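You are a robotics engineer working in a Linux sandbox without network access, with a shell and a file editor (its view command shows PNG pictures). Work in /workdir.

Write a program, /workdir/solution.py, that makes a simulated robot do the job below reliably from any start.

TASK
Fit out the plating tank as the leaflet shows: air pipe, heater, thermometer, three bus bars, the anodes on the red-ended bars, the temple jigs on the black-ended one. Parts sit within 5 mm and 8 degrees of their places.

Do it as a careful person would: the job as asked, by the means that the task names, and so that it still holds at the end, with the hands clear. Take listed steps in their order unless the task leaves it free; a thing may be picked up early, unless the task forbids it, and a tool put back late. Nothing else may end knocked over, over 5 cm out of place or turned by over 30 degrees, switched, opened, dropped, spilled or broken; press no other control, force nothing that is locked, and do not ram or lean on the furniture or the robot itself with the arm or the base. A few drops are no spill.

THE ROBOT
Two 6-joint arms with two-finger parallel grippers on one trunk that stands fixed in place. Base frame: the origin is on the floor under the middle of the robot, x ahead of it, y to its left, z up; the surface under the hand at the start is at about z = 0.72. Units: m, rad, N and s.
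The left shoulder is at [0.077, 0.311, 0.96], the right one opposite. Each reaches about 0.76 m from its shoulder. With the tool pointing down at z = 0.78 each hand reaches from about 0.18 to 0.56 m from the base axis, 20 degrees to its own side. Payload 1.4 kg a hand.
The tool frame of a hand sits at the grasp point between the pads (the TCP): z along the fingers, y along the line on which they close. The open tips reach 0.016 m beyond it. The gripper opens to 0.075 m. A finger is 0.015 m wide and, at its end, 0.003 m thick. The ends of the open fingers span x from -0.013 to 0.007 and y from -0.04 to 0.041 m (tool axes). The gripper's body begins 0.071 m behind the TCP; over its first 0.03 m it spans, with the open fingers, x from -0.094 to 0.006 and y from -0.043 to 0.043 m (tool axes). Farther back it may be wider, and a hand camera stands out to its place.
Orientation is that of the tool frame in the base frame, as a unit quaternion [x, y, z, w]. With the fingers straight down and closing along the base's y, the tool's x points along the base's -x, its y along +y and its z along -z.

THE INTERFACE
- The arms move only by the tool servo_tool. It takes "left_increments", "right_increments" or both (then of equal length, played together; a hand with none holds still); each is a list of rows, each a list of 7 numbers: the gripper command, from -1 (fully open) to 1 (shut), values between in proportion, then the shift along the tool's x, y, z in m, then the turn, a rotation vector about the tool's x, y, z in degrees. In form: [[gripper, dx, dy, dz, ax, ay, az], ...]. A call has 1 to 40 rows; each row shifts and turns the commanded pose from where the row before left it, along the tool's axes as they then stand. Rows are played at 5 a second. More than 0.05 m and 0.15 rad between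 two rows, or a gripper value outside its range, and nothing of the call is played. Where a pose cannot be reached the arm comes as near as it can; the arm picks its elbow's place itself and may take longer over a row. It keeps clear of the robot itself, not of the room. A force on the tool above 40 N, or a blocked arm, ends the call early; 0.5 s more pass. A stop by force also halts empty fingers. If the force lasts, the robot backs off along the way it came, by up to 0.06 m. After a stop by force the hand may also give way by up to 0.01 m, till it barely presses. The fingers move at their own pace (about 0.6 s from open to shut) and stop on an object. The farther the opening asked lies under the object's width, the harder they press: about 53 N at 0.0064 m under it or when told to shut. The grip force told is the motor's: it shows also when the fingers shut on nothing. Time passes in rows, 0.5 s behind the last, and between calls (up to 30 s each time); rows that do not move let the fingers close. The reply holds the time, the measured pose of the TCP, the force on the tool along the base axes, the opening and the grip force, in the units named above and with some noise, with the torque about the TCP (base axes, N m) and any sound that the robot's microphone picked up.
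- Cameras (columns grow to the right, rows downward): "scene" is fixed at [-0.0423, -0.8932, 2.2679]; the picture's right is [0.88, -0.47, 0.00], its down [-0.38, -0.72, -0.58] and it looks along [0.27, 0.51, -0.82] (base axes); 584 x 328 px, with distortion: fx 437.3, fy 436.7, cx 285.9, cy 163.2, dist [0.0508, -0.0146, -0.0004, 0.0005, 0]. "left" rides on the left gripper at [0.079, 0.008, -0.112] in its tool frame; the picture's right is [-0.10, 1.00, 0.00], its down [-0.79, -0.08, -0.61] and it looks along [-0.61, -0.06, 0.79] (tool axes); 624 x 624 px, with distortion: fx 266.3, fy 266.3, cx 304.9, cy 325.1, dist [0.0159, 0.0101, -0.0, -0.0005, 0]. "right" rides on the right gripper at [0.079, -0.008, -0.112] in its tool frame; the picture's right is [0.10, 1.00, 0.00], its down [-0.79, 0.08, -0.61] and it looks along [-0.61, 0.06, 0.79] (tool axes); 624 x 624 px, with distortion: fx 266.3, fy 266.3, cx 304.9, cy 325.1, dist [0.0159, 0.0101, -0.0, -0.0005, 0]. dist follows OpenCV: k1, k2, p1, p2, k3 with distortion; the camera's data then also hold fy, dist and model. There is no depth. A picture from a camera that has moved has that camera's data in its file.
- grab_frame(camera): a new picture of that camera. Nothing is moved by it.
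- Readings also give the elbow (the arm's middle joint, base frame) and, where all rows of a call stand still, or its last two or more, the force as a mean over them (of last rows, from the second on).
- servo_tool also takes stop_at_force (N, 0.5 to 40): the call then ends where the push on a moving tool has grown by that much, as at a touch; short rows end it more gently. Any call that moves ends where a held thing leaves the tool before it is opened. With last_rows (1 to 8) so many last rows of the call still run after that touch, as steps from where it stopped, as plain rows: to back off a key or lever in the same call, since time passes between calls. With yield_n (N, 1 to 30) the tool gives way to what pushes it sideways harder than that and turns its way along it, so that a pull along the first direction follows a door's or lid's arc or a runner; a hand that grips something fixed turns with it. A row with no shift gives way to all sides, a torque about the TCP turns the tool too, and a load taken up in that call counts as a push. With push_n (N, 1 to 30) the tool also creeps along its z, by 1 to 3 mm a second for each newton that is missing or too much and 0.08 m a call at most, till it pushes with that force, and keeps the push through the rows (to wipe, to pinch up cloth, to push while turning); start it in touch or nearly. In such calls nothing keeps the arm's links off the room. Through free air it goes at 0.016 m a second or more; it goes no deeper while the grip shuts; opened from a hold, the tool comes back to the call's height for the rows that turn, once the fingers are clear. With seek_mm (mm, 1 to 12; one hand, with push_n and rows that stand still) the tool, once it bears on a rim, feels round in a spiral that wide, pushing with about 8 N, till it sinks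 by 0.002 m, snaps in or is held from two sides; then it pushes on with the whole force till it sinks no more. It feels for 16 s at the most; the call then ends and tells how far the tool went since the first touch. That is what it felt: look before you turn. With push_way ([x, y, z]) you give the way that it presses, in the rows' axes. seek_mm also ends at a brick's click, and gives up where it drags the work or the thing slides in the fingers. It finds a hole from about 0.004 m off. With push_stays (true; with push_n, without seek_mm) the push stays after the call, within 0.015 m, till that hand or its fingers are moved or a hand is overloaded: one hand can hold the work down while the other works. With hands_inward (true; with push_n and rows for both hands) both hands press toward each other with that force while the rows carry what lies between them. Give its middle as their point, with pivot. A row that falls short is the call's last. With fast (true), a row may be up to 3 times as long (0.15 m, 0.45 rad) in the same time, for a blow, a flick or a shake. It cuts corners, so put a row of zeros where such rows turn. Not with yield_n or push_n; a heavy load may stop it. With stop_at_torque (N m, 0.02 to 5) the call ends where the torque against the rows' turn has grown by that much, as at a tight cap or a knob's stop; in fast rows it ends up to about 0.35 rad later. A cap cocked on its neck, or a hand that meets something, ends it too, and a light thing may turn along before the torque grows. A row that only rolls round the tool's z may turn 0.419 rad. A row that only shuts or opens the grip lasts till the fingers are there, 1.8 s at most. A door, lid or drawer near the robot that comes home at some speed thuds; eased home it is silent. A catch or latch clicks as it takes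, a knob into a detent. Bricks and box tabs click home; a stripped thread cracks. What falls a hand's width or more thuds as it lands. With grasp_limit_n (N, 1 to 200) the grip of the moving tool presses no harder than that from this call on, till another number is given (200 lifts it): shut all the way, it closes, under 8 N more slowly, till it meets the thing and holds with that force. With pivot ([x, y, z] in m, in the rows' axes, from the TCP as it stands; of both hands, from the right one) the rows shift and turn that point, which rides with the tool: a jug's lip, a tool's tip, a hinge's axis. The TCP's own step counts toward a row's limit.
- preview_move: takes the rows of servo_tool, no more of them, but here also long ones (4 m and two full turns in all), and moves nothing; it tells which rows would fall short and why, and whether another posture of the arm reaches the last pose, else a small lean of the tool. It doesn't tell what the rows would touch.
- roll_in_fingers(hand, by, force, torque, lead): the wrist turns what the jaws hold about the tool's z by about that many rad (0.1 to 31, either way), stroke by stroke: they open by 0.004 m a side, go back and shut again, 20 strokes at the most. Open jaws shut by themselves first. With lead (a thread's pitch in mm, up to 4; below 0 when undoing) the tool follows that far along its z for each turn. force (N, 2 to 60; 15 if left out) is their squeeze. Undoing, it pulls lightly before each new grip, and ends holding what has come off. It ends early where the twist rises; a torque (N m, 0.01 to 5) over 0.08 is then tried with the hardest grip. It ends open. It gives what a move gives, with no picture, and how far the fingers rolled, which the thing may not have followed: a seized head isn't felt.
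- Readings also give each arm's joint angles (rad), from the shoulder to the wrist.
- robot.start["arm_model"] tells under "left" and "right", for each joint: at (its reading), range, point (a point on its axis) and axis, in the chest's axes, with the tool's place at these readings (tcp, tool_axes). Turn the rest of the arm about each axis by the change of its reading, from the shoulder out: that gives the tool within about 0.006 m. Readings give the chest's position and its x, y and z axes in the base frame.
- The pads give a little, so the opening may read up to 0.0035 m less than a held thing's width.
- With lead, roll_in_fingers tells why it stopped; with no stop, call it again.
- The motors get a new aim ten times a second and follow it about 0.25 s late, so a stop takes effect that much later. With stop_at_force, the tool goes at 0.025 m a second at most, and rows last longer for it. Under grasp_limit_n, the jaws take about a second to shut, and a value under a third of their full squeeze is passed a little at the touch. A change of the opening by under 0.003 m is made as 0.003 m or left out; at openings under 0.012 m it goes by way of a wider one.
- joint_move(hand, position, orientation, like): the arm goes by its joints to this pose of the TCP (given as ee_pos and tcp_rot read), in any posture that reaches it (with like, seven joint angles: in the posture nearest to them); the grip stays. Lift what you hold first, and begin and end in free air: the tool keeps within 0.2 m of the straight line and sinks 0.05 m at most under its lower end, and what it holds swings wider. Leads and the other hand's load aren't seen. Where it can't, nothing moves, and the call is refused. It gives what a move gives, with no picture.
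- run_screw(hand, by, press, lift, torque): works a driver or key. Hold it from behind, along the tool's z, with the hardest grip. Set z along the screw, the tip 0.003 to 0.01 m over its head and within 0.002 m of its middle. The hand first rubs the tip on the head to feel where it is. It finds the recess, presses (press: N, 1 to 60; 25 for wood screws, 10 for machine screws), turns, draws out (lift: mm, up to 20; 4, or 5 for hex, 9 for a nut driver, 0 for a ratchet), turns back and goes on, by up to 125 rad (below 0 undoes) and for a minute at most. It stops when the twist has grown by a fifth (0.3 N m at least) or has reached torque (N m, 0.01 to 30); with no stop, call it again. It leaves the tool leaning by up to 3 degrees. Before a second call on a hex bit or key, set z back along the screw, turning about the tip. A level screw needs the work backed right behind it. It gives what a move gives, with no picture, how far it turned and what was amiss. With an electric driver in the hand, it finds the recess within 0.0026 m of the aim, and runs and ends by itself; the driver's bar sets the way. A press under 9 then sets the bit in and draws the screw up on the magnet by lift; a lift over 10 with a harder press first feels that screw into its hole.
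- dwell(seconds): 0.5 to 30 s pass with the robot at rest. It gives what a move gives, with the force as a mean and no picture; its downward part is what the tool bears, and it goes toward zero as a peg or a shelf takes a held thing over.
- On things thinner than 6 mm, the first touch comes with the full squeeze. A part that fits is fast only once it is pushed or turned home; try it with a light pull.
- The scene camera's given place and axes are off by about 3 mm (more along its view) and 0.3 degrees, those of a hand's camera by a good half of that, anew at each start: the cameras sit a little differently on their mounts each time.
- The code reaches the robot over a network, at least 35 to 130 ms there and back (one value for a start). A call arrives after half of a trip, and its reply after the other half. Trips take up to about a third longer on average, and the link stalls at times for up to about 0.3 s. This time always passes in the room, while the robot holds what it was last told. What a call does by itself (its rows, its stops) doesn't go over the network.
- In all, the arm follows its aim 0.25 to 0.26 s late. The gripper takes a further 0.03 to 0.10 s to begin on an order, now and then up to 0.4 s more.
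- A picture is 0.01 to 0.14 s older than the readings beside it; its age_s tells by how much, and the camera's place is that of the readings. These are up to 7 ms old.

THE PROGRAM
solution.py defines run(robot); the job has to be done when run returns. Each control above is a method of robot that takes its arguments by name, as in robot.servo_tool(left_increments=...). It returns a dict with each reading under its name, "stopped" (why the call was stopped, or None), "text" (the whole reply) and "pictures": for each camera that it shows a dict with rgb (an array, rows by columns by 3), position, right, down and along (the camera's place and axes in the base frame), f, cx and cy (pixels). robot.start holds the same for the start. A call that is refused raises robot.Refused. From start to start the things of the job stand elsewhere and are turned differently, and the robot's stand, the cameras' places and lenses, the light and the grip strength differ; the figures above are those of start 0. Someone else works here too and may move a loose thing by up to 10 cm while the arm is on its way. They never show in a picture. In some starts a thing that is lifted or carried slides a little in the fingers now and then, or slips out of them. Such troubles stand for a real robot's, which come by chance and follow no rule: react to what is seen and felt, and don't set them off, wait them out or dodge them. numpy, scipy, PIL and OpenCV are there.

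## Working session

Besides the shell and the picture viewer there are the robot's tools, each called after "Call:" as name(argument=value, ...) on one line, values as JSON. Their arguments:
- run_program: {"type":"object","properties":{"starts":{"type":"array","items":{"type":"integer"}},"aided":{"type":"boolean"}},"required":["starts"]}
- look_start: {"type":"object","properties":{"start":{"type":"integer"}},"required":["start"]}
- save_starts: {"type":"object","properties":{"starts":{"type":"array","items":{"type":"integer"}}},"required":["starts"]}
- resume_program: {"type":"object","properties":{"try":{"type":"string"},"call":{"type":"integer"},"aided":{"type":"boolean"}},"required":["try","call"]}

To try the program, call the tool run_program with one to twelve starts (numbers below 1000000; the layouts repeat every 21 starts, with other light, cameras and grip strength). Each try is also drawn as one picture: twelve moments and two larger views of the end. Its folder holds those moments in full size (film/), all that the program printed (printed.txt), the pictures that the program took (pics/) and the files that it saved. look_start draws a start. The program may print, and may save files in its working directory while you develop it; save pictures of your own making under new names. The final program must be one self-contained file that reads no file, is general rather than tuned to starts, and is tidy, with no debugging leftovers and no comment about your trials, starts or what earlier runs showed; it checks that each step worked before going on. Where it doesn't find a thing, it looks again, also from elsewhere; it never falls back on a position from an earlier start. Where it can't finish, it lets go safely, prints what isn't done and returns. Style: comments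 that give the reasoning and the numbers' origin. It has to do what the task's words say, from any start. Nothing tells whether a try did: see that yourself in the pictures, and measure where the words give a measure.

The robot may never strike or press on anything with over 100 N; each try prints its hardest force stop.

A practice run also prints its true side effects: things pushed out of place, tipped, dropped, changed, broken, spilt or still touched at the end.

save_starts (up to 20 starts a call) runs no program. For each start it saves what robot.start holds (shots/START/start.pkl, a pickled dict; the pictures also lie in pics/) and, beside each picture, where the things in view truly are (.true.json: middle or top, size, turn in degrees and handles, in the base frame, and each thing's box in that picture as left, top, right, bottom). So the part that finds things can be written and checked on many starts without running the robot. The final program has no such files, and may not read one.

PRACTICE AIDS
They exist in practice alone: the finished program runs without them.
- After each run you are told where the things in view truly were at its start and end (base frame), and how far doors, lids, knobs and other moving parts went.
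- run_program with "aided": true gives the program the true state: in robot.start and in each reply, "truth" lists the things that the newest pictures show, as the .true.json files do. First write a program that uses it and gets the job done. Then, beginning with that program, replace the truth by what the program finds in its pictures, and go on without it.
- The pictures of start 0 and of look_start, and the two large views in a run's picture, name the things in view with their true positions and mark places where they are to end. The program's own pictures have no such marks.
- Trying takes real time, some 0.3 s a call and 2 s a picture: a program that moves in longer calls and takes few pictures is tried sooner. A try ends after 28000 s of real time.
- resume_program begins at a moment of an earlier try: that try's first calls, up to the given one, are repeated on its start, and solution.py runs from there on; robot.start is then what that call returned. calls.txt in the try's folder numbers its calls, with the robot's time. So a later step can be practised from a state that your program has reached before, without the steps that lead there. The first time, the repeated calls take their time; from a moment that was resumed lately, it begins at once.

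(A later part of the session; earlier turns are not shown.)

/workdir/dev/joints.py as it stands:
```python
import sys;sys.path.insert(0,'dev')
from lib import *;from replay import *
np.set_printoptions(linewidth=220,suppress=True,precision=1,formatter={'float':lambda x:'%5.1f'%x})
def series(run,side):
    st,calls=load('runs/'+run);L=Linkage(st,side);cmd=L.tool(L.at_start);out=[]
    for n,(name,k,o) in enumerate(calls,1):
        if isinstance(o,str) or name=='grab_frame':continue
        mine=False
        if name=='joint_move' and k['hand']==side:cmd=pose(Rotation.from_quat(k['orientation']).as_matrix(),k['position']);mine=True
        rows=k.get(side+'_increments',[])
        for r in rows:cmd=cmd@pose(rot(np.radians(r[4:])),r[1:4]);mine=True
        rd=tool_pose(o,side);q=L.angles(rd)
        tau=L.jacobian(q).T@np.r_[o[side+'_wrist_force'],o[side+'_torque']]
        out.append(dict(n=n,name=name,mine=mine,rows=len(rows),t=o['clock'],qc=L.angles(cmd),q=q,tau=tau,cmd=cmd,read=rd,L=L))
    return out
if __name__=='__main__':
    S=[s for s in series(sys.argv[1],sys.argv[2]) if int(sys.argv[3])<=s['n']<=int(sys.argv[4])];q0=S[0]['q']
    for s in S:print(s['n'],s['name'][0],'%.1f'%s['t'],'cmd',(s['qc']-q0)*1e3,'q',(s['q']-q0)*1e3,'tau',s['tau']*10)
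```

```bash
cd /workdir && cat src/60_scene.py src/70_planner.py src/80_job.py
```

```text
# ------------------------------------------------------------ what stands where

ANYWHERE = slack(150, 150, 0.3, 0.1, 0.1, 30)
FEWEST_SAMPLES = 20
# A thing that is where the fit puts it shows about 0.75 of its edges. Chance gives 0.25,
# and a fit that has slid along the thing's own long edges up to 0.6.
SEEN, SURE = 0.45, 0.62


class Thing(Frame):
    def __init__(self, belief, name, shape, parent=None, value=np.eye(4), sigmas=ANYWHERE):
        super().__init__(belief, parent, value, sigmas)
        self.name, self.shape, self.lost = name, shape, parent is None

    @property
    def located(self):
        return not self.lost and (not isinstance(self.parent, Thing) or self.parent.located)


class Scene:
    """The things on the table, and the means to find and measure them in pictures."""

    def __init__(self, belief, arms):
        self.belief, self.arms, self.things = belief, arms, []
        self.tank = self.add("tank", TANK)
        self.anode_stand = self.add("anode stand", ANODE_STAND)
        self.jig_stand = self.add("jig stand", JIG_STAND)
        self.holder = self.add("heater holder", HOLDER)
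        self.rest = self.add("bar rest", BAR_REST)
        self.pipe = self.add("air pipe", PIPE)
        in_hole, on_rail = slack(0.5, 0.5, 0.3, 1, 1, 0.1), slack(2, 0.6, 0.3, 1, 0.3, 1)
        self.heater = self.add("heater", HEATER, self.holder, shift(-25, 0, 103.7), in_hole)
        self.thermometer = self.add("thermometer", THERMOMETER, self.holder, shift(25, 0, 103.7), in_hole)
        self.bars = [self.add("bus bar", BAR, self.rest, shift(0, y, 20), slack(2, 0.7, 0.3, 1, 0.1, 0.3))
                     for y in (30, 0, -30)]
        self.anodes = [self.add("anode", ANODE, self.anode_stand, shift(x, y, 117.7) @ turn("x", -3.7), on_rail)
                       for y in (-35, 35) for x in (37, -37)]
        self.jigs = [self.add("jig", JIG, self.jig_stand, shift(0, y, 117.7) @ turn("x", -1.5), on_rail)
                     for y in (-35, 35)]

    def add(self, *description):
        self.things.append(Thing(self.belief, *description))
        return self.things[-1]

    def standing(self):
        """The things that stand on the table itself."""
        return [t for t in self.things if t.parent is None]

    def with_load(self, thing):
        return [thing] + [t for t in self.things if t.parent is thing and not t.lost]

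    def shapes(self, without=()):
        return [(t.shape, t.pose) for t in self.things if t.located and t not in without]

    def edges(self, view, camera, group):
        """The edge samples of these things that the camera should see."""
        view.pose = camera.pose
        others = self.shapes(group) + [s for arm in self.arms for s in arm.shapes()]
        return view.visible([(t.shape, t.pose) for t in group], others)

    def spread(self, camera, thing):
        """How the thing's pose against the camera hangs on the belief's errors, and its covariance.

        The added slack stands for the errors of the models themselves."""
        J = thing.relative_to(camera)
        return J, self.belief.spread(J) + np.diag(slack(0.15, 0.15, 0.15, 0.07, 0.07, 0.07) ** 2)

    def observe(self, view, camera, thing, needed=SEEN, group=None, within=np.inf):
        """Measure a thing in a picture and correct the belief by it.

        Returns the share of its edges that were found: if that is less than needed, the
        belief stays as it was. None means that too little of it is in sight."""
        group = group or [thing]
        samples = self.edges(view, camera, group)
        if len(samples) < FEWEST_SAMPLES:
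            return None
        J, spread = self.spread(camera, thing)
        before, frame, eye, results = self.belief.save(), thing.pose, view.pose, []
        for guess, scale in view.fine_guesses(samples, frame, spread, within):
            view.pose = eye
            x, narrowed = view.fit(samples, frame, spread, guess, scale)
            surprise = x @ np.linalg.solve(spread, x)
            fitted = moved(samples, frame @ screw(x) @ inv(frame))
            if within == np.inf and np.abs(view.project(fitted[:, :3]) - view.project(samples[:, :3])).max() < 4:
                self.belief.update(J, spread, x, narrowed)
            else:  # so far off that other edges may be in sight now: fit once more from there
                self.belief.update(J, spread, x, spread)
                fitted, there = self.edges(view, camera, group), thing.pose
                if len(fitted):
                    J_there, spread_there = self.spread(camera, thing)
                    x, narrowed = view.fit(fitted, there, spread_there, np.zeros(6), 1)
                    self.belief.update(J_there, spread_there, x, narrowed)
                    fitted = moved(fitted, there @ screw(x) @ inv(there))
            support = view.support(fitted) * min(1, 2 * len(fitted) / len(samples))
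            results.append((support - 0.004 * surprise, support, self.belief.save()))
            self.belief.restore(before)
        _, support, after = max(results, key=lambda result: result[0])
        if support >= needed:
            self.belief.restore(after)
        view.pose = camera.pose
        return support

    def anchor(self, view, camera):
        """Measure all that stands in sight, the best seen first, and follow what was moved.

        Returns the share of each one's edges that were found."""
        counts = {t: len(self.edges(view, camera, [t])) for t in self.standing() if t.located}
        shown = [t for t in sorted(counts, key=counts.get, reverse=True) if counts[t] > 3 * FEWEST_SAMPLES]
        within = np.inf
        if shown and np.trace(self.spread(camera, shown[0])[1][3:, 3:]) > np.radians(1.5) ** 2:
            # The camera's own pose is vague, and one thing alone can mislead: get a first
            # idea from all of them together, without counting it as knowledge.
            cov = self.belief.cov
            self.observe(view, camera, shown[0], group=[t for s in shown for t in self.with_load(s)])
            self.belief.cov, within = cov, 3
        supports = {t: self.observe(view, camera, t, SURE, within=within) or 0 for t in shown}
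        for thing in [t for t in shown if supports[t] < SURE]:
            supports[thing] = self.follow(view, camera, thing)
        return supports

    def follow(self, view, camera, thing):
        """A doubtful fit: take a clearly better one nearby if there is one."""
        group, last = self.with_load(thing), thing.pose
        needed = max(SEEN, self.observe(view, camera, thing, 2, group) or 0) + 0.1
        support = self.search(view, camera, thing, [last], slack(12, 12, 0.1, 0.1, 0.1, 4), needed)
        if support < SURE:
            seeds = [last @ shift(x, y) for x in (-80, 0, 80) for y in (-80, 0, 80)]
            support = max(support, self.search(view, camera, thing, seeds, slack(24, 24, 0.1, 0.1, 0.1, 12),
                                               max(needed, support + 0.02)))
        return support if support >= needed else self.observe(view, camera, thing) or 0

    def search(self, view, camera, thing, seeds, cell, needed):
        """Look for a thing standing on the table, in cells of this spread round the seed poses."""
        before, was_lost, group = self.belief.save(), thing.lost, self.with_load(thing)
        view.pose = camera.pose
        others = self.shapes(group)
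        blinds = others + [s for arm in self.arms for s in arm.shapes()]
        layout = [(t.shape, inv(thing.pose) @ t.pose) for t in group]
        candidates = []
        for seed in seeds:
            if not view.inside(view.project(apply(seed, thing.shape.corners))).any():
                continue
            samples = view.visible([(shape, seed @ M) for shape, M in layout], blinds)
            if len(samples) > 3 * FEWEST_SAMPLES:
                guesses = view.guesses(samples, seed, np.diag(cell ** 2), 2 if len(seeds) > 1 else 5, 1500)
                candidates += [(score * len(samples) ** 0.25, seed @ screw(x)) for score, x, _ in guesses]
        tried, best = [], (0, before)
        for _, M in sorted(candidates, key=lambda candidate: -candidate[0]):
            if len(tried) == 6 or best[0] > 0.75:
                break
            if any(distance(M, other) < 8 * MM and angle_between(M, other) < 6 for other in tried):
                continue
            if clearance([(thing.shape, M)], others) < -8 * MM:
                continue
            tried.append(M)
            thing.assume(None, on_table(*M[:2, 3], yaw_of(M)), ANYWHERE)
            thing.lost = False
            support = self.observe(view, camera, thing, group=group, within=5) or 0
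            # A few edges that peep out from behind something else prove little.
            alone = len(view.visible([(t.shape, t.pose) for t in group]))
            support *= min(1, len(self.edges(view, camera, group)) / max(0.6 * alone, 4 * FEWEST_SAMPLES))
            best = max(best, (support, self.belief.save()), key=lambda result: result[0])
            self.belief.restore(before)
        found = best[0] >= needed
        self.belief.restore(best[1] if found else before)
        thing.lost = was_lost and not found
        return best[0]

    def search_table(self, view, camera, thing):
        """Anywhere within reach, turned up to 50 degrees either way from facing the robot."""
        seeds = [on_table(x, y, yaw) for x in (0.36, 0.48, 0.6) for y in np.arange(-0.54, 0.45, 0.12)
                 for yaw in (-123, -90, -57)]
        seeds = [M for M in seeds if view.inside(view.project(apply(M, [thing.shape.centre])))[0]]
        support = self.search(view, camera, thing, seeds, slack(36, 36, 0.1, 0.1, 0.1, 10), 0.5)
        if thing.located and support < 0.75:
            self.search(view, camera, thing, [thing.pose], slack(12, 12, 0.1, 0.1, 0.1, 4), support + 0.03)
# ------------------------------------------------------------------- planning

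class Kind:
    """How one kind of part is handled. Lengths in mm, in the part's own frame.

    The pads close on width at point. way_out and way_in lead from its seat up into free
    air. At entry, which is a point of way_in, the tight part of the fit begins; tips are
    the points of the part that have to be right there."""

    def __init__(self, point, width, azimuths, way_out, way_in, entry, tips, leans=(0,)):
        self.point, self.width, self.opening = point, width, width + 16
        self.way_out, self.way_in, self.entry, self.leans = way_out, way_in, entry, leans
        self.tips = np.array(tips) * MM
        self.tilts = np.array([tilt for _ in azimuths for tilt in range(10, 58, 3)])
        self.grips = np.array([hand_at(point, azimuth, tilt) for azimuth in azimuths for tilt in range(10, 58, 3)])


def straight(*heights):
    return [(0, 0, z) for z in heights]


ALL_ROUND = range(0, 360, 10)
# A hook comes down 3.5 mm behind its bar, so that the plate clears it, and draws in
# between 24 and 15 mm, where the plate is below the bar and the lip still above it.
ANODE_WAY = [(0, 0, 15), (0, 3.5, 24), (0, 3.5, 106)]
JIG_WAY = [(0, 0, 15), (0, 2, 24), (0, 2, 116)]
KINDS = {
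    PIPE: Kind((-108, -24, 130), 15.8, ALL_ROUND, straight(25), straight(14, 60, 125), 0,
               [(-80, -24, 0), (80, 24, 0)]),
    HEATER: Kind((0, 0, 21), 23.8, ALL_ROUND, straight(94), straight(90, 100), 0, [(0, 0, -85), (0, 0, 0)]),
    THERMOMETER: Kind((0, 0, 21), 26.6, ALL_ROUND, straight(94), straight(90, 100), 0, [(0, 0, -85), (0, 0, 0)]),
    # The far bar lies beyond the reach of an upright hand. Leaning, it still finds its
    # notches by their chamfers, and it rights itself when let go.
    BAR: Kind((0, 0, 6), 5.8, (0, 180), straight(20, 45), straight(12, 45), 0,
              [(-129, 0, -8), (129, 0, -8)], range(0, 28, 3)),
    ANODE: Kind((0, 0, 21.5), 17.8, (90,), ANODE_WAY, ANODE_WAY, 0, [(0, 0, 0), (0, 5, -40)]),
    JIG: Kind((0, 0, 21.5), 17.8, (90,), JIG_WAY, JIG_WAY, 0, [(0, 0, 0), (0, 5, -40)]),
}


class Plan:
    """Which arm takes a part by which grip, and how far it leans when set down."""

    def __init__(self, cost, arm, grip, lean):
        self.cost, self.arm, self.grip, self.lean = cost, arm, grip, lean


def poses_out(source, kind):
    return [source @ shift(*offset) for offset in [(0, 0, 0)] + kind.way_out]


def poses_in(seat, kind, lean):
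    """From the seat upward. A leaning bar turns about its lower edge, and stays a little higher."""
    leaning = shift(0, 0, 0.14 * lean - 5) @ turn("x", lean) @ shift(0, 0, 5)
    return [seat @ shift(*offset) @ leaning for offset in [(0, 0, 0)] + kind.way_in]


def raised(M, height):
    return shift(z=height) @ M


class Planner:
    ROOM = 12 * MM  # kept to the ends of the arm's range, for corrections

    def __init__(self, scene):
        self.scene = scene

    def obstacles(self, without):
        return self.scene.shapes(without) + [(FURNITURE, np.eye(4))]

    def transfer(self, part, source, seat, arms):
        """The best plan to move the part, or None."""
        kind, options = KINDS[part.shape], []
        for arm, lean in itertools.product(arms, kind.leans):
            poses = np.array(poses_out(source, kind) + poses_in(seat, kind, lean))
            tools = poses[:, None] @ kind.grips
            margin = arm.links.margin(tools).min(0)
            wrist_yaw = np.degrees(np.abs(arm.linkage.angles(tools)[..., 4])).max(0)
            # Prefer a hand that is near upright, straight on its arm and well inside its range.
            cost = np.abs(kind.tilts - 25) / 10 + wrist_yaw / 30 + lean / 5 + (0.03 - margin).clip(0) / (6 * MM)
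            options += [(Plan(cost[i], arm, kind.grips[i], lean), tools[:, i]) for i in np.flatnonzero(margin > self.ROOM)]
        obstacles, best = self.obstacles([part]), None
        for plan, tools in sorted(options, key=lambda option: option[0].cost)[:150]:
            if best and plan.cost > best.cost:
                break
            ends = tools[0], tools[len(kind.way_out) + 1]
            # The fingertips may come within 4 mm of things; the rest of the hand keeps 12 mm.
            gap = min(min(3 * clearance(hand_shapes(tool, kind.opening)[1:], obstacles, 4 * MM),
                          clearance([(PALM, tool), (CAMERA, tool)], obstacles, 12 * MM)) for tool in ends)
            plan.cost, plan.gap = plan.cost + (12 * MM - gap) / (3 * MM), gap
            if gap > 0 and (not best or plan.cost < best.cost):
                best = plan
        return best

    def route(self, arm, goal):
        """Tool poses from where the hand is to the goal: up by the shoulder, across by the joints, down."""
        start, root = arm.hand.pose, arm.links.root
        obstacles = self.obstacles([arm.held])
        obstacles += [s for other in self.scene.arms if other is not arm
                      for s in other.shapes() + [(CAMERA, other.hand.pose)]]

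        def gap(tool):
            load = [(arm.held.shape, tool @ arm.held.value)] if arm.held else []
            return clearance(hand_shapes(tool, arm.opening) + [(CAMERA, tool)] + load, obstacles, 25 * MM)

        def lifted(tool, height):
            q = arm.linkage.angles(inv(root) @ tool)
            angle = max(0, height - tool[2, 3]) / np.linalg.norm(tool[:2, 3] - root[:2, 3] - arm.linkage.base[:2])
            return q + angle * np.array([0, -1, 0, 0.5, 0, 0])

        best, ends = (-np.inf, None), [(tool, gap(tool)) for tool in (start, goal)]
        for height in (0, 0.94, 0.97, 1.0, 1.03, 1.06, 1.1):
            corners = [lifted(start, 0), lifted(start, height), lifted(goal, height), lifted(goal, 0)]
            way = [root @ arm.linkage.tool(a + (b - a) * share) for a, b in zip(corners, corners[1:])
                   for share in np.linspace(0, 1, int(np.abs(b - a).max() / 0.04) + 2)[1:] if (a != b).any()]
            if not way or arm.links.margin(np.array(way)).min() < 0:
                continue
            # The gap may be as narrow as it is at either end, and must widen from there.
            spare = min(gap(tool) - min(20 * MM, *(g + 0.15 * distance(tool, end) - MM for end, g in ends))
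                        for tool in way)
            best = max(best, (spare, way), key=lambda option: option[0])
            if spare >= 0:
                break
        if best[0] < -12 * MM:
            raise Trouble("no free way for the %s hand" % arm.side)
        return best[1]
# -------------------------------------------------------------------- the job

PARKED = {"left": hand_at((300, 420, 1030), 0, 0), "right": hand_at((300, -420, 1030), 0, 0)}
LOOKOUTS = {"left": [hand_at((370, 220, 1050), 0, 12), hand_at((430, 100, 1030), -25, 25),
                     hand_at((370, 330, 1050), -15, 12)],
            "right": [hand_at((370, -250, 1050), 0, 12), hand_at((430, -130, 1020), 25, 25),
                      hand_at((370, -380, 1050), 10, 12)]}
HOVER = 0.93  # a hand this high clears everything on the table by 30 mm


class Job:
    def __init__(self, robot):
        self.belief = Belief()
        self.arms = self.left, self.right = [Arm(robot, self.belief, side) for side in ("left", "right")]
        self.scene = Scene(self.belief, self.arms)
        self.planner = Planner(self.scene)

    # -- looking

    def look(self, arm, *parts):
        """Take a picture and measure the fixtures, then these parts. Returns the parts' supports."""
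        self.view = arm.picture()
        self.scene.anchor(self.view, arm.camera)
        return [self.scene.observe(self.view, arm.camera, part) or 0 for part in parts]

    def survey(self):
        """Find everything, from as many lookouts as it takes, but from two with each hand."""
        scene = self.scene
        near = {self.left: [scene.tank, scene.anode_stand, scene.holder],
                self.right: [scene.tank, scene.rest, scene.jig_stand, scene.pipe]}
        for turn_number in range(3):
            for arm in self.arms:
                missing = [t for t in scene.standing() if t.lost]
                if turn_number == 2 and not missing:
                    return
                self.travel(arm, LOOKOUTS[arm.side][turn_number])
                self.look(arm)
                for thing in near[arm] if turn_number == 0 else missing:
                    if thing.lost:
                        scene.search_table(self.view, arm.camera, thing)

    # -- moving

    def travel(self, arm, goal):
        """Through free air, with the other hand out of the way."""
        other = self.left if arm is self.right else self.right
        if goal is not PARKED[arm.side] and distance(other.hand.pose, PARKED[other.side]) > 40 * MM:
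            self.travel(other, PARKED[other.side])
        if not arm.in_step:
            arm.jump(arm.read)
        if not arm.go(self.planner.route(arm, goal), pace=30):
            raise Trouble("the %s arm was stopped on its way" % arm.side)

    def pick(self, part, plan):
        arm, kind = plan.arm, KINDS[part.shape]
        arm.grip = 1 - kind.opening / 37.5
        grasp = part.pose @ plan.grip
        self.travel(arm, raised(grasp, max(45, (HOVER - grasp[2, 3]) / MM)))
        self.look(arm, part)
        arm.go([raised(part.pose @ plan.grip, 32)])
        self.look(arm, part)
        pads = np.zeros((1, 3))
        arm.settle(raised(part.pose @ plan.grip, 30), pads, 1.5)
        if not arm.creep([part.pose @ plan.grip], 10):
            raise Trouble("something is in the fingers' way")
        self.look(arm, part)
        arm.settle(part.pose @ plan.grip, pads, 1)
        arm.open_to(0)
        if not kind.width - 4 < arm.opening < kind.width + 1.5:
            raise Trouble("the fingers closed to %.1f mm" % arm.opening)
        source, support = part.pose, part.parent
        part.hand_to(arm.hand, slack(1, 1, 0.5, 1.5, 1.5, 1.5))
        arm.held = part
        if support:
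            support.loosen(slack(0.7, 0.7, 0, 0, 0, 0.4))
        self.look(arm, part)
        if not arm.creep([M @ inv(part.value) for M in poses_out(source, kind)[1:]], 12):
            raise Trouble("it does not come free")
        arm.links.shake(size=2)

    def put(self, part, seat, plan):
        arm, kind = plan.arm, KINDS[part.shape]

        def way():
            return [M @ inv(part.value) for M in poses_in(seat(), kind, plan.lean)]

        def tips():
            return apply(part.value, kind.tips)

        self.travel(arm, raised(way()[-1], 8))
        part.loosen(slack(1, 1, 1, 1, 1, 1))
        self.look(arm, part)
        arm.settle(way()[-1], tips(), 1.5)
        self.look(arm, part)
        arm.settle(way()[-1], tips(), 1)
        if not arm.creep(way()[-2:0:-1], 12):
            raise Trouble("it is held up on its way in")
        self.look(arm, part)
        arm.settle(way()[1], tips(), 0.7)
        arm.creep([way()[0]], 5 if kind.way_in[0][2] < 30 else 10)
        arm.step_to(raised(way()[0], -1))
        self.look(arm, part)
        arm.relax()
        arm.open_to(kind.opening)
        arm.held = None
        part.hand_to(self.scene.tank, slack(1, 1, 1.5, 3 + plan.lean / 2, 1, 1))
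        arm.links.shake(size=2)
        arm.creep([raised(arm.hand.pose, 36)], 12)
        self.look(arm, part)
        arm.go([raised(arm.hand.pose, max(10, (HOVER - arm.hand.pose[2, 3]) / MM))])

    def move(self, part, seat, arms=None):
        plan = self.planner.transfer(part, part.pose, seat(), arms or self.arms)
        if not plan:
            raise Trouble("no hand reaches")
        self.pick(part, plan)
        self.put(part, seat, plan)

    def fit_out(self):
        scene = self.scene

        def in_tank(*place):
            return lambda: scene.tank.pose @ shift(*place)

        def on_bar(bar, u):
            def seat():
                v = (inv(scene.tank.pose) @ bar.pose @ shift(u))[1, 3] / MM
                return scene.tank.pose @ shift(u, v, 125.7)
            return seat

        self.survey()
        self.move(scene.pipe, in_tank(0, 0, 7.8))
        self.move(scene.heater, in_tank(-111, 26, 118))
        self.move(scene.thermometer, in_tank(111, 26, 118))
        far, near, black = scene.bars
        for bar, v in ((far, 48), (black, 0), (near, -48)):
            self.move(bar, in_tank(0, v, 117.7))
        for anode, (bar, u) in zip(scene.anodes, ((far, 50), (far, -50), (near, 50), (near, -50))):
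            if not self.planner.transfer(anode, anode.pose, on_bar(bar, u)(), self.arms):
                self.move(anode, on_bar(near, -50))
            self.move(anode, on_bar(bar, u))
        for jig, u in zip(scene.jigs, (60, -60)):
            self.move(jig, on_bar(black, u))
```

```bash
cd /workdir && cat dev/x_trace.py dev/x_run.py dev/replay.py dev/build.sh; OMP_NUM_THREADS=1 python3 dev/joints.py 015_start5 right 1 135 | awk 'NR<=16 || (NR>=74 && NR<=134)' | cut -c1-150
```

```text
import os as _os
_T=open('trace.txt','w')
def _log(*a):print(*a,file=_T,flush=True)
def _f(v,k=1):return '['+' '.join('%.*f'%(k,x) for x in v)+']'
def _d(D):return _f(D[:3,3]/MM)+_f(np.degrees(rotvec(D)))
def _draw(view,groups,s=1):
    im=cv2.resize((255*(view.rgb[...,::-1]/255)**.7).astype(np.uint8),None,fx=s,fy=s,interpolation=cv2.INTER_CUBIC)
    for smp in groups:
        if not len(smp):continue
        _,xy,n=view.outline(smp);gap,w=view.match(xy,n,1.5)
        for p,g,k in zip(xy,gap,w):
            cv2.circle(im,tuple(np.round(((p+.5)*s-.5)*16).astype(int)),10,(0,255,0) if k>0 and abs(g)<1 else (0,0,255),-1,cv2.LINE_AA,4)
    return np.ascontiguousarray(im[::-1,::-1])
class _S:seat=None;part=None;job=None;sup={}
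def _wrap(cls,name,after=None,before=None):
    f=getattr(cls,name)
    def g(s,*a,**k):
        if before:before(s,*a,**k)
        r=f(s,*a,**k)
        if after:after(s,r,*a,**k)
        return r
    setattr(cls,name,g)
def _n():return _S.job.left.robot.n
def _play(s,r,commands,**k):
    L=s.robot.last
    _log('    %d %s play%d at'%(_n(),s.side[0],len(commands)),_f(s.read[:3,3]/MM,0),'miss',_f((s.read[:3,3]-s.aim[:3,3])/MM),_f(np.degrees(rotvec(s.read@inv(s.aim)))),
         'trim',_f((s.command[:3,3]-s.aim[:3,3])/MM),'F',_f(L[s.side+'_wrist_force'],0),'w %.1f'%s.opening,L['stopped'] or '',L.get('sound','') or '')
_wrap(Arm,'play',_play)
def _anchor(s,r,*a):_S.sup=r
_wrap(Scene,'anchor',_anchor)
def _look(s,r,arm,*parts,**k):
    _os.makedirs('look',exist_ok=True)
    cv2.imwrite('look/%04d.jpg'%_n(),_draw(s.view,[s.scene.edges(s.view,arm.camera,[t]) for t in s.scene.things if t.located]))
    _log('  %d LOOK %s'%(_n(),arm.side[0]),' '.join('%s %.2f'%(t.name[:5],v) for t,v in _S.sup.items()),'|',r and np.round(r,2))
    for p in parts[:1]:
        txt='      %s'%p.name
        if _S.seat:txt+=' seat'+_d(inv(_S.seat())@p.pose)+' sd'+_f(np.sqrt(np.diag(s.belief.spread(p.relative_to(s.scene.tank))))[:3]/MM)
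        if getattr(_S,'plan',None):txt+=' grip'+_d(inv(p.pose)@arm.hand.pose@inv(_S.plan.grip))
        T=[t for t in arm.robot.last.get('truth',[]) if p.name in t['name']]
        if T:
            c=apply(p.pose,p.shape.centre);t=min(T,key=lambda t:np.linalg.norm(c-t['centre']))
            txt+=' true'+_f((t['centre']-c)/MM)+' tilt %s'%t['tilt']
        _log(txt)
_wrap(Job,'look',_look)
def _pick(s,part,plan):
    _S.plan=plan;_S.seat=None;z=plan.grip[:3,2]
    _log('%d PICK %s %s az %.0f tilt %.0f lean %d'%(_n(),part.name,plan.arm.side,np.degrees(np.arctan2(z[1],z[0])),np.degrees(np.arccos(-z[2])),plan.lean))
_wrap(Job,'pick',before=_pick)
def _put(s,part,seat,plan):_S.seat=seat;_log('%d PUT %s'%(_n(),part.name))
_wrap(Job,'put',before=_put)
def _init(s,r,*a):_S.job=s
_wrap(Job,'__init__',_init)
def run(robot):
    try:Job(Recorder(robot)).fit_out()
    except Exception:
        _log(_tb.format_exc());print(_tb.format_exc()[-400:])
import pickle,cv2,numpy as np
def load(path):
    f=open(path+'/log.pkl','rb');start=pickle.load(f);calls=[]
    while True:
        try:n,k,o=pickle.load(f)
        except EOFError:break
        if isinstance(o,dict) and o.get('pictures'):
            o['pictures']={c:dict(p,rgb=cv2.imdecode(p['rgb'],1)) for c,p in o['pictures'].items()}
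        calls.append((n,k,o))
    return start,calls
class Replay:
    """Gives back the recorded replies in order."""
    class Refused(Exception):pass
        s.start,s.calls=load(path);s.n=0;s.last=s.start
    def __getattr__(s,name):
        def call(**k):
            if s.n>=len(s.calls):raise EOFError
            n,kk,o=s.calls[s.n];s.n+=1
            assert n==name,(s.n,n,name)
            if isinstance(o,str):raise s.Refused(o)
            s.last=o;return o
        return call
cd /workdir; python3 - "$@" <<'P'
import glob,sys
parts=[open(f).read().strip('\n') for f in sorted(glob.glob('src/*.py'))]
open('dev/lib.py','w').write('\n\n\n'.join(parts)+'\n')
extra=[open(f).read() for f in sys.argv[1:] if f!='final']
if sys.argv[1:]: open('solution.py','w').write('\n\n\n'.join(parts+extra)+'\n')
P
1 j 1.4 cmd [ -1.1  10.3 -13.0   8.5  33.1 -61.4] q [  0.0   0.0   0.0   0.0   0.0   0.0] tau [ 17.4  14.4  27.9  25.3   2.5   5.1]
2 d 2.6 cmd [ -1.1  10.3 -13.0   8.5  33.1 -61.4] q [ -0.9   9.5 -20.1   6.8  19.0 -50.2] tau [ 17.9  14.9  28.6  25.6   2.4   5.1]
3 s 3.3 cmd [ -1.1  10.8 -13.9   9.0  33.1 -59.7] q [ -0.9   9.5 -20.1   6.8  19.0 -50.2] tau [ 11.4  16.0  29.8  26.4  -0.3   4.9]
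4 s 4.1 cmd [ -1.1  10.3 -13.0   8.5  33.1 -61.4] q [ -0.7   9.6 -20.2   6.7  18.9 -49.9] tau [ 13.6  11.6  28.7  28.0   1.1   5.4]
5 s 4.9 cmd [ -1.1  10.8 -13.9   9.0  33.1 -59.7] q [ -0.3   6.8 -11.9   4.9  18.4 -47.9] tau [ -8.0  -9.8 -13.9 -10.7  -1.6  -1.8]
6 s 5.7 cmd [ -1.1  10.3 -13.0   8.5  33.1 -61.4] q [ -0.3   6.8 -11.9   4.9  18.4 -47.9] tau [-10.0 -14.7 -16.1 -10.1  -1.8  -1.3]
7 s 6.4 cmd [ -1.1  10.8 -13.9   9.0  33.1 -59.7] q [ -1.5  10.1 -21.1   5.5  20.0 -50.0] tau [ 18.1  15.3  28.7  25.8   2.4   5.3]
8 s 7.2 cmd [ -1.1  10.3 -13.0   8.5  33.1 -61.4] q [ -1.1  11.6 -23.8   8.5  19.0 -50.3] tau [ 20.4  13.7  30.3  28.6   3.3   5.5]
9 s 8.0 cmd [ -1.1  10.8 -13.9   9.0  33.1 -59.7] q [ -1.1  12.3 -25.1   9.1  19.0 -50.4] tau [ 12.3  15.0  28.8  25.7   0.3   5.0]
10 s 8.8 cmd [ -1.1  10.3 -13.0   8.5  33.1 -61.4] q [ -0.7   8.4 -13.4   6.9  20.7 -50.3] tau [ -2.9 -12.4 -15.3 -10.8   0.8  -1.6]
11 s 9.6 cmd [ -1.1  10.8 -13.9   9.0  33.1 -59.7] q [ -0.7   8.4 -13.4   6.9  20.7 -50.3] tau [ -5.8 -11.0 -12.6  -8.3  -0.7  -1.2]
12 s 10.4 cmd [ -1.1  10.3 -13.0   8.5  33.1 -61.4] q [ -0.7   8.4 -13.4   6.9  20.7 -50.3] tau [ -4.2  -8.1 -10.2  -7.3  -0.4  -0.9]
13 s 11.2 cmd [ -1.1  10.8 -13.9   9.0  33.1 -59.7] q [ -0.7   9.4 -19.1   5.7  18.9 -49.9] tau [  9.3   2.9  11.7  12.6   1.1   2.7]
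14 s 12.0 cmd [ -1.1  10.3 -13.0   8.5  33.1 -61.4] q [ -1.4   8.5 -12.3   5.0  19.1 -50.8] tau [ -6.0  -4.8  -8.9  -7.7  -1.8  -0.9]
15 s 13.0 cmd [ -1.1  10.8 -13.9   9.0  33.1 -59.7] q [ -1.3   7.7 -10.5   3.9  19.1 -50.8] tau [  0.3 -11.3 -13.6  -9.4   1.2  -1.5]
16 s 14.0 cmd [ -1.1  10.3 -13.0   8.5  33.1 -61.4] q [ -1.1   7.0  -8.9   2.8  19.1 -50.5] tau [  1.3  -5.7  -6.9  -4.7   0.7  -0.5]
74 s 73.4 cmd [ -1.1  10.3 -13.0   8.5  33.1 -61.4] q [ -1.1  15.4  -7.8  12.1  27.2 -53.3] tau [-11.2  -5.6 -13.9 -13.2  -2.6  -2.0]
75 s 74.1 cmd [ -1.1  10.8 -13.9   9.0  33.1 -59.7] q [ -1.1  15.5  -8.3  12.6  27.2 -53.3] tau [ -5.3  -0.5  -9.1 -10.6  -1.5  -1.5]
76 s 74.9 cmd [ -1.1  10.3 -13.0   8.5  33.1 -61.4] q [ -1.0  10.1   1.3   4.3  26.8 -50.3] tau [ -9.2   4.4  -8.5 -13.0  -3.2  -2.1]
77 s 75.7 cmd [ -1.1  10.8 -13.9   9.0  33.1 -59.7] q [ -1.0  10.3  -0.3   5.6  26.8 -50.3] tau [-17.2 -13.7 -27.6 -24.5  -2.6  -3.9]
78 s 76.5 cmd [ -1.1  10.3 -13.0   8.5  33.1 -61.4] q [ -0.7  12.5  -4.6   7.6  26.8 -50.0] tau [-13.4 -10.9 -25.3 -23.7  -1.9  -3.8]
79 s 77.3 cmd [ -1.1  10.8 -13.9   9.0  33.1 -59.7] q [ -0.7  12.6  -5.1   8.0  26.8 -50.0] tau [ -7.6  -1.8 -14.7 -16.6  -1.8  -2.4]
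80 s 78.1 cmd [ -1.1  10.3 -13.0   8.5  33.1 -61.4] q [ -0.3  16.1 -12.5  14.3  25.4 -52.0] tau [ -9.2  -0.4 -15.0 -17.9  -3.1  -2.8]
81 s 78.9 cmd [ -1.1  10.8 -13.9   9.0  33.1 -59.7] q [ -0.3  16.1 -12.5  14.3  25.4 -52.0] tau [-11.4  -0.1 -14.2 -17.0  -3.2  -2.7]
82 s 79.7 cmd [ -1.1  10.3 -13.0   8.5  33.1 -61.4] q [ -0.6  13.3  -7.4  10.2  26.4 -51.6] tau [ -7.3  -1.4 -13.9 -16.1  -1.8  -2.6]
83 s 80.4 cmd [ -1.1  10.8 -13.9   9.0  33.1 -59.7] q [ -0.6  14.0  -9.1  11.2  26.4 -51.7] tau [ -2.8  -4.9 -16.1 -16.6  -0.3  -2.7]
84 s 81.2 cmd [ -1.1  10.3 -13.0   8.5  33.1 -61.4] q [ -0.6  14.0  -9.1  11.2  26.4 -51.7] tau [-10.4  -5.4 -14.4 -13.9  -2.1  -1.9]
85 s 82.0 cmd [ -1.1  10.8 -13.9   9.0  33.1 -59.7] q [ -0.6  14.1  -9.7  11.7  26.4 -51.7] tau [ -7.9   5.3  -8.1 -13.3  -2.8  -1.8]
86 s 82.8 cmd [ -1.1  10.3 -13.0   8.5  33.1 -61.4] q [ -0.8  13.4  -8.3  11.2  26.5 -51.9] tau [ -6.7  -1.4 -12.5 -14.3  -1.7  -2.0]
87 s 83.5 cmd [ -1.1  17.7 -58.4  46.5  33.1 -61.4] q [ -0.9  11.9 -38.2  22.7  26.9 -52.4] tau [  3.0  17.3  21.4  15.3  -2.1   3.2]
88 s 84.3 cmd [ -1.1  13.6 -35.0  27.2  33.1 -61.4] q [  1.0  14.5 -30.4  31.8  26.4 -52.9] tau [-11.6 -11.8 -18.4 -14.8  -1.2  -1.9]
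89 s 85.1 cmd [ -1.1  10.3 -13.0   8.5  33.1 -61.4] q [  0.6  15.8 -14.5  18.2  27.2 -54.5] tau [-13.5 -13.7 -26.5 -23.4  -1.8  -4.0]
90 s 85.9 cmd [ -1.1   8.8  -2.4  -0.6  33.1 -61.4] q [ -1.0  12.1  -3.4   7.6  26.5 -52.1] tau [-12.8  -7.7 -19.0 -18.1  -2.4  -3.2]
91 s 86.7 cmd [ -1.1   7.5   8.0  -9.7  33.1 -61.4] q [ -0.9  10.4  12.0  -2.8  27.2 -53.1] tau [-12.8 -14.2 -31.1 -28.3  -1.4  -4.3]
92 s 87.5 cmd [ -1.1   6.3  18.1 -18.6  33.1 -61.4] q [ -1.3  12.6  15.7  -8.3  27.2 -53.6] tau [-18.1 -11.3 -27.6 -26.0  -3.5  -4.4]
93 s 88.3 cmd [ -1.1   5.2  27.9 -27.4  33.1 -61.4] q [ -2.0   8.2  27.6 -19.8  26.4 -50.0] tau [-14.9  -9.2 -24.9 -23.7  -2.7  -3.6]
94 s 89.1 cmd [ -1.1   4.3  37.5 -36.0  33.1 -61.4] q [ -1.4   6.9  40.1 -27.0  27.3 -53.8] tau [-14.2  -6.8 -26.0 -26.3  -2.9  -3.9]
95 s 89.9 cmd [ -1.1   3.5  46.9 -44.6  33.1 -61.4] q [ -0.2   4.7  49.5 -38.4  26.4 -51.1] tau [-13.2  -9.4 -24.5 -22.9  -2.4  -3.9]
96 s 90.7 cmd [ -1.1   2.8  56.1 -53.1  33.1 -61.4] q [ -1.1   5.5  60.6 -48.4  28.1 -52.5] tau [-14.7 -10.1 -24.1 -21.9  -2.5  -3.5]
97 s 91.5 cmd [ -1.1   2.3  65.1 -61.5  33.1 -61.4] q [ -1.4   6.8  67.0 -55.9  28.2 -53.0] tau [ -8.5  -1.3 -13.9 -15.3  -2.1  -2.2]
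98 s 92.3 cmd [ -1.1   1.8  73.8 -69.8  33.1 -61.4] q [ -0.9   2.8  83.7 -66.9  27.2 -53.1] tau [-17.7  -8.1 -25.8 -24.7  -3.7  -3.9]
99 s 93.1 cmd [ -1.1   1.4  82.4 -78.0  33.1 -61.4] q [  0.2   3.1  84.1 -72.6  27.5 -53.2] tau [-12.1  -6.1 -20.8 -20.1  -2.6  -3.2]
100 s 93.9 cmd [ -1.1   1.2  90.8 -86.2  33.1 -61.4] q [ -1.6   5.2  88.9 -77.3  26.6 -52.9] tau [-10.0 -10.7 -23.0 -19.8  -1.0  -3.0]
101 s 94.7 cmd [ -1.1  10.3 -13.0   8.5  33.1 -61.4] q [ -1.7   5.4  -2.2 -16.5  26.7 -54.3] tau [ 11.2  13.3  19.3  14.8   0.7   2.8]
102 s 95.4 cmd [ -1.1  17.7 -58.4  46.5  33.1 -61.4] q [ -1.3  13.2 -56.8  32.1  27.1 -51.5] tau [ 17.1  13.7  27.3  25.4   2.2   4.9]
103 s 96.2 cmd [ -1.1  13.6 -35.0  27.2  33.1 -61.4] q [ -2.4  14.4 -39.3  40.7  28.2 -54.6] tau [ -4.0 -11.6 -12.6  -7.5   0.6  -0.1]
104 s 97.4 cmd [ -1.1  10.3 -13.0   8.5  33.1 -61.4] q [ -1.7  12.7 -20.7  21.6  25.9 -51.9] tau [  1.9   9.5  16.0  14.1  -1.2   3.3]
105 s 98.6 cmd [ -1.1   8.8  -2.4  -0.6  33.1 -61.4] q [ -2.2  10.6  -1.4   6.0  27.6 -52.8] tau [-11.7 -12.2 -22.5 -19.4  -1.9  -3.3]
106 s 99.8 cmd [ -1.1   7.5   8.0  -9.7  33.1 -61.4] q [ -1.6  10.8   6.7  -0.6  26.6 -52.8] tau [-15.1 -10.4 -24.7 -23.1  -2.7  -3.3]
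107 s 101.0 cmd [ -1.1   6.3  18.1 -18.6  33.1 -61.4] q [ -2.8   5.5  29.0 -17.5  27.1 -52.5] tau [-15.7  -9.8 -28.1 -27.1  -2.7  -4.3]
108 s 102.2 cmd [ -1.1   5.2  27.9 -27.4  33.1 -61.4] q [ -3.1   7.3  31.6 -21.7  27.2 -53.0] tau [ -5.1  -6.8 -13.5 -11.7  -0.2  -1.7]
109 s 103.4 cmd [ -1.1   4.3  37.5 -36.0  33.1 -61.4] q [ -1.7   8.7  32.7 -25.4  27.8 -55.5] tau [-11.6  -6.6 -20.8 -20.7  -2.4  -3.5]
110 s 104.6 cmd [ -1.1   3.5  46.9 -44.6  33.1 -61.4] q [ -1.4   5.4  51.8 -42.6  27.5 -51.8] tau [ -9.4 -13.2 -26.7 -23.0  -0.6  -3.5]
111 s 105.7 cmd [ -1.1   2.8  56.1 -53.1  33.1 -61.4] q [ -2.4   6.4  57.4 -46.3  26.7 -53.9] tau [-13.5  -9.2 -26.8 -25.4  -2.5  -4.0]
112 s 106.9 cmd [ -1.1   2.3  65.1 -61.5  33.1 -61.4] q [ -2.0   5.3  68.5 -56.7  26.7 -53.3] tau [-15.0 -12.7 -29.6 -26.7  -2.7  -4.9]
113 s 108.1 cmd [ -1.1   1.8  73.8 -69.8  33.1 -61.4] q [ -1.3   1.4  84.8 -69.5  26.6 -52.5] tau [-16.8  -9.0 -27.8 -26.5  -3.9  -4.4]
114 s 109.3 cmd [ -1.1   1.4  82.4 -78.0  33.1 -61.4] q [ -2.1   1.0  90.5 -74.3  26.7 -53.6] tau [ -4.5   1.7  -4.6  -6.0  -2.0  -0.7]
115 s 110.5 cmd [ -1.1   1.2  90.8 -86.2  33.1 -61.4] q [ -2.1   3.7  89.5 -77.5  28.2 -54.3] tau [-10.5  -9.4 -21.9 -19.3  -1.9  -2.8]
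116 s 111.2 cmd [ -1.1  10.3 -13.0   8.5  33.1 -61.4] q [ -2.0   2.5  -0.7 -18.2  26.1 -53.5] tau [  9.6   8.1  14.7  12.7   1.3   2.6]
117 s 112.0 cmd [ -1.1  17.7 -58.4  46.5  33.1 -61.4] q [ -2.6   2.4 -36.0  25.0  28.6 -55.2] tau [ 16.2  15.1  26.9  23.5   1.8   4.8]
118 s 112.8 cmd [ -1.1  13.6 -35.0  27.2  33.1 -61.4] q [ -2.7   0.2 -18.2  27.5  26.9 -52.8] tau [  1.0  -7.1  -8.1  -4.9   1.6  -0.1]
119 s 113.6 cmd [ -1.1  10.3 -13.0   8.5  33.1 -61.4] q [ -2.5   4.1  -6.7  16.0  27.2 -55.5] tau [ -7.7  -9.6 -10.6  -6.2  -1.0  -0.3]
120 s 114.4 cmd [ -1.1   8.8  -2.4  -0.6  33.1 -61.4] q [ -2.4   1.6   9.1   1.8  27.6 -53.6] tau [ -6.9 -11.4 -16.1 -11.9  -0.3  -1.6]
121 s 115.2 cmd [ -1.1   7.5   8.0  -9.7  33.1 -61.4] q [ -1.1   4.0  10.0  -1.3  27.6 -55.4] tau [ -2.8  -9.3  -9.5  -5.1   0.9   0.1]
122 s 115.9 cmd [ -1.1   6.3  18.1 -18.6  33.1 -61.4] q [ -3.5   4.1  19.9  -7.7  27.8 -54.5] tau [ -5.8 -11.0 -16.1 -12.0  -0.1  -1.4]
123 s 116.7 cmd [ -1.1   5.2  27.9 -27.4  33.1 -61.4] q [ -2.9   2.9  32.4 -19.5  27.7 -53.7] tau [-12.2 -11.5 -20.6 -17.0  -1.6  -2.3]
124 s 117.5 cmd [ -1.1   4.3  37.5 -36.0  33.1 -61.4] q [ -2.5   2.8  46.0 -31.2  26.7 -54.0] tau [-10.5 -11.3 -22.9 -19.7  -1.3  -3.0]
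125 s 118.5 cmd [ -1.1   3.5  46.9 -44.6  33.1 -61.4] q [ -3.1   1.8  57.1 -41.3  30.0 -55.8] tau [ -8.7  -1.3  -9.4  -9.7  -2.5  -1.0]
126 s 119.3 cmd [ -1.1   2.8  56.1 -53.1  33.1 -61.4] q [ -3.2   2.8  55.3 -41.6  28.4 -55.7] tau [  9.0  15.4  22.3  17.4   0.5   4.6]
127 s 120.2 cmd [ -1.1   2.3  65.1 -61.5  33.1 -61.4] q [ -3.1   5.3  63.1 -48.6  29.0 -56.7] tau [ -7.3  -8.8 -21.0 -18.9  -0.7  -2.9]
128 s 121.0 cmd [ -1.1   1.8  73.8 -69.8  33.1 -61.4] q [ -1.8   4.0  73.3 -58.1  25.7 -54.0] tau [ -9.9  -9.4 -24.7 -22.7  -1.8  -3.5]
129 s 121.7 cmd [ -1.1   1.4  82.4 -78.0  33.1 -61.4] q [ -1.9   1.8  89.0 -70.4  27.3 -54.3] tau [-15.6  -6.3 -24.6 -24.4  -3.5  -4.1]
130 s 122.5 cmd [ -1.1   1.2  90.8 -86.2  33.1 -61.4] q [ -2.9   2.5  90.7 -75.8  29.9 -55.5] tau [  5.5   6.8   9.5   7.3   0.8   1.9]
131 s 123.3 cmd [ -1.1  10.3 -13.0   8.5  33.1 -61.4] q [ -3.9   3.0  -5.5 -12.9  25.9 -54.4] tau [ 11.1  12.8  20.5  16.8   0.6   3.4]
132 s 124.1 cmd [ -1.1  17.7 -58.4  46.5  33.1 -61.4] q [ -3.8  12.9 -57.4  36.9  28.9 -56.7] tau [ 15.3  17.2  30.8  27.7   1.1   5.3]
133 s 124.8 cmd [ -1.1  10.3 -13.0   8.5  33.1 -61.4] q [ -3.9  13.7 -22.9  29.6  29.1 -57.6] tau [ -5.4  -9.2 -13.2  -9.8  -0.4  -1.2]
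134 s 125.8 cmd [ -1.1  10.3 -13.0   8.5  33.1 -61.4] q [ -3.6   9.2  12.3  -3.0  26.9 -55.3] tau [-12.1 -10.9 -20.9 -18.2  -2.1  -3.2]
```

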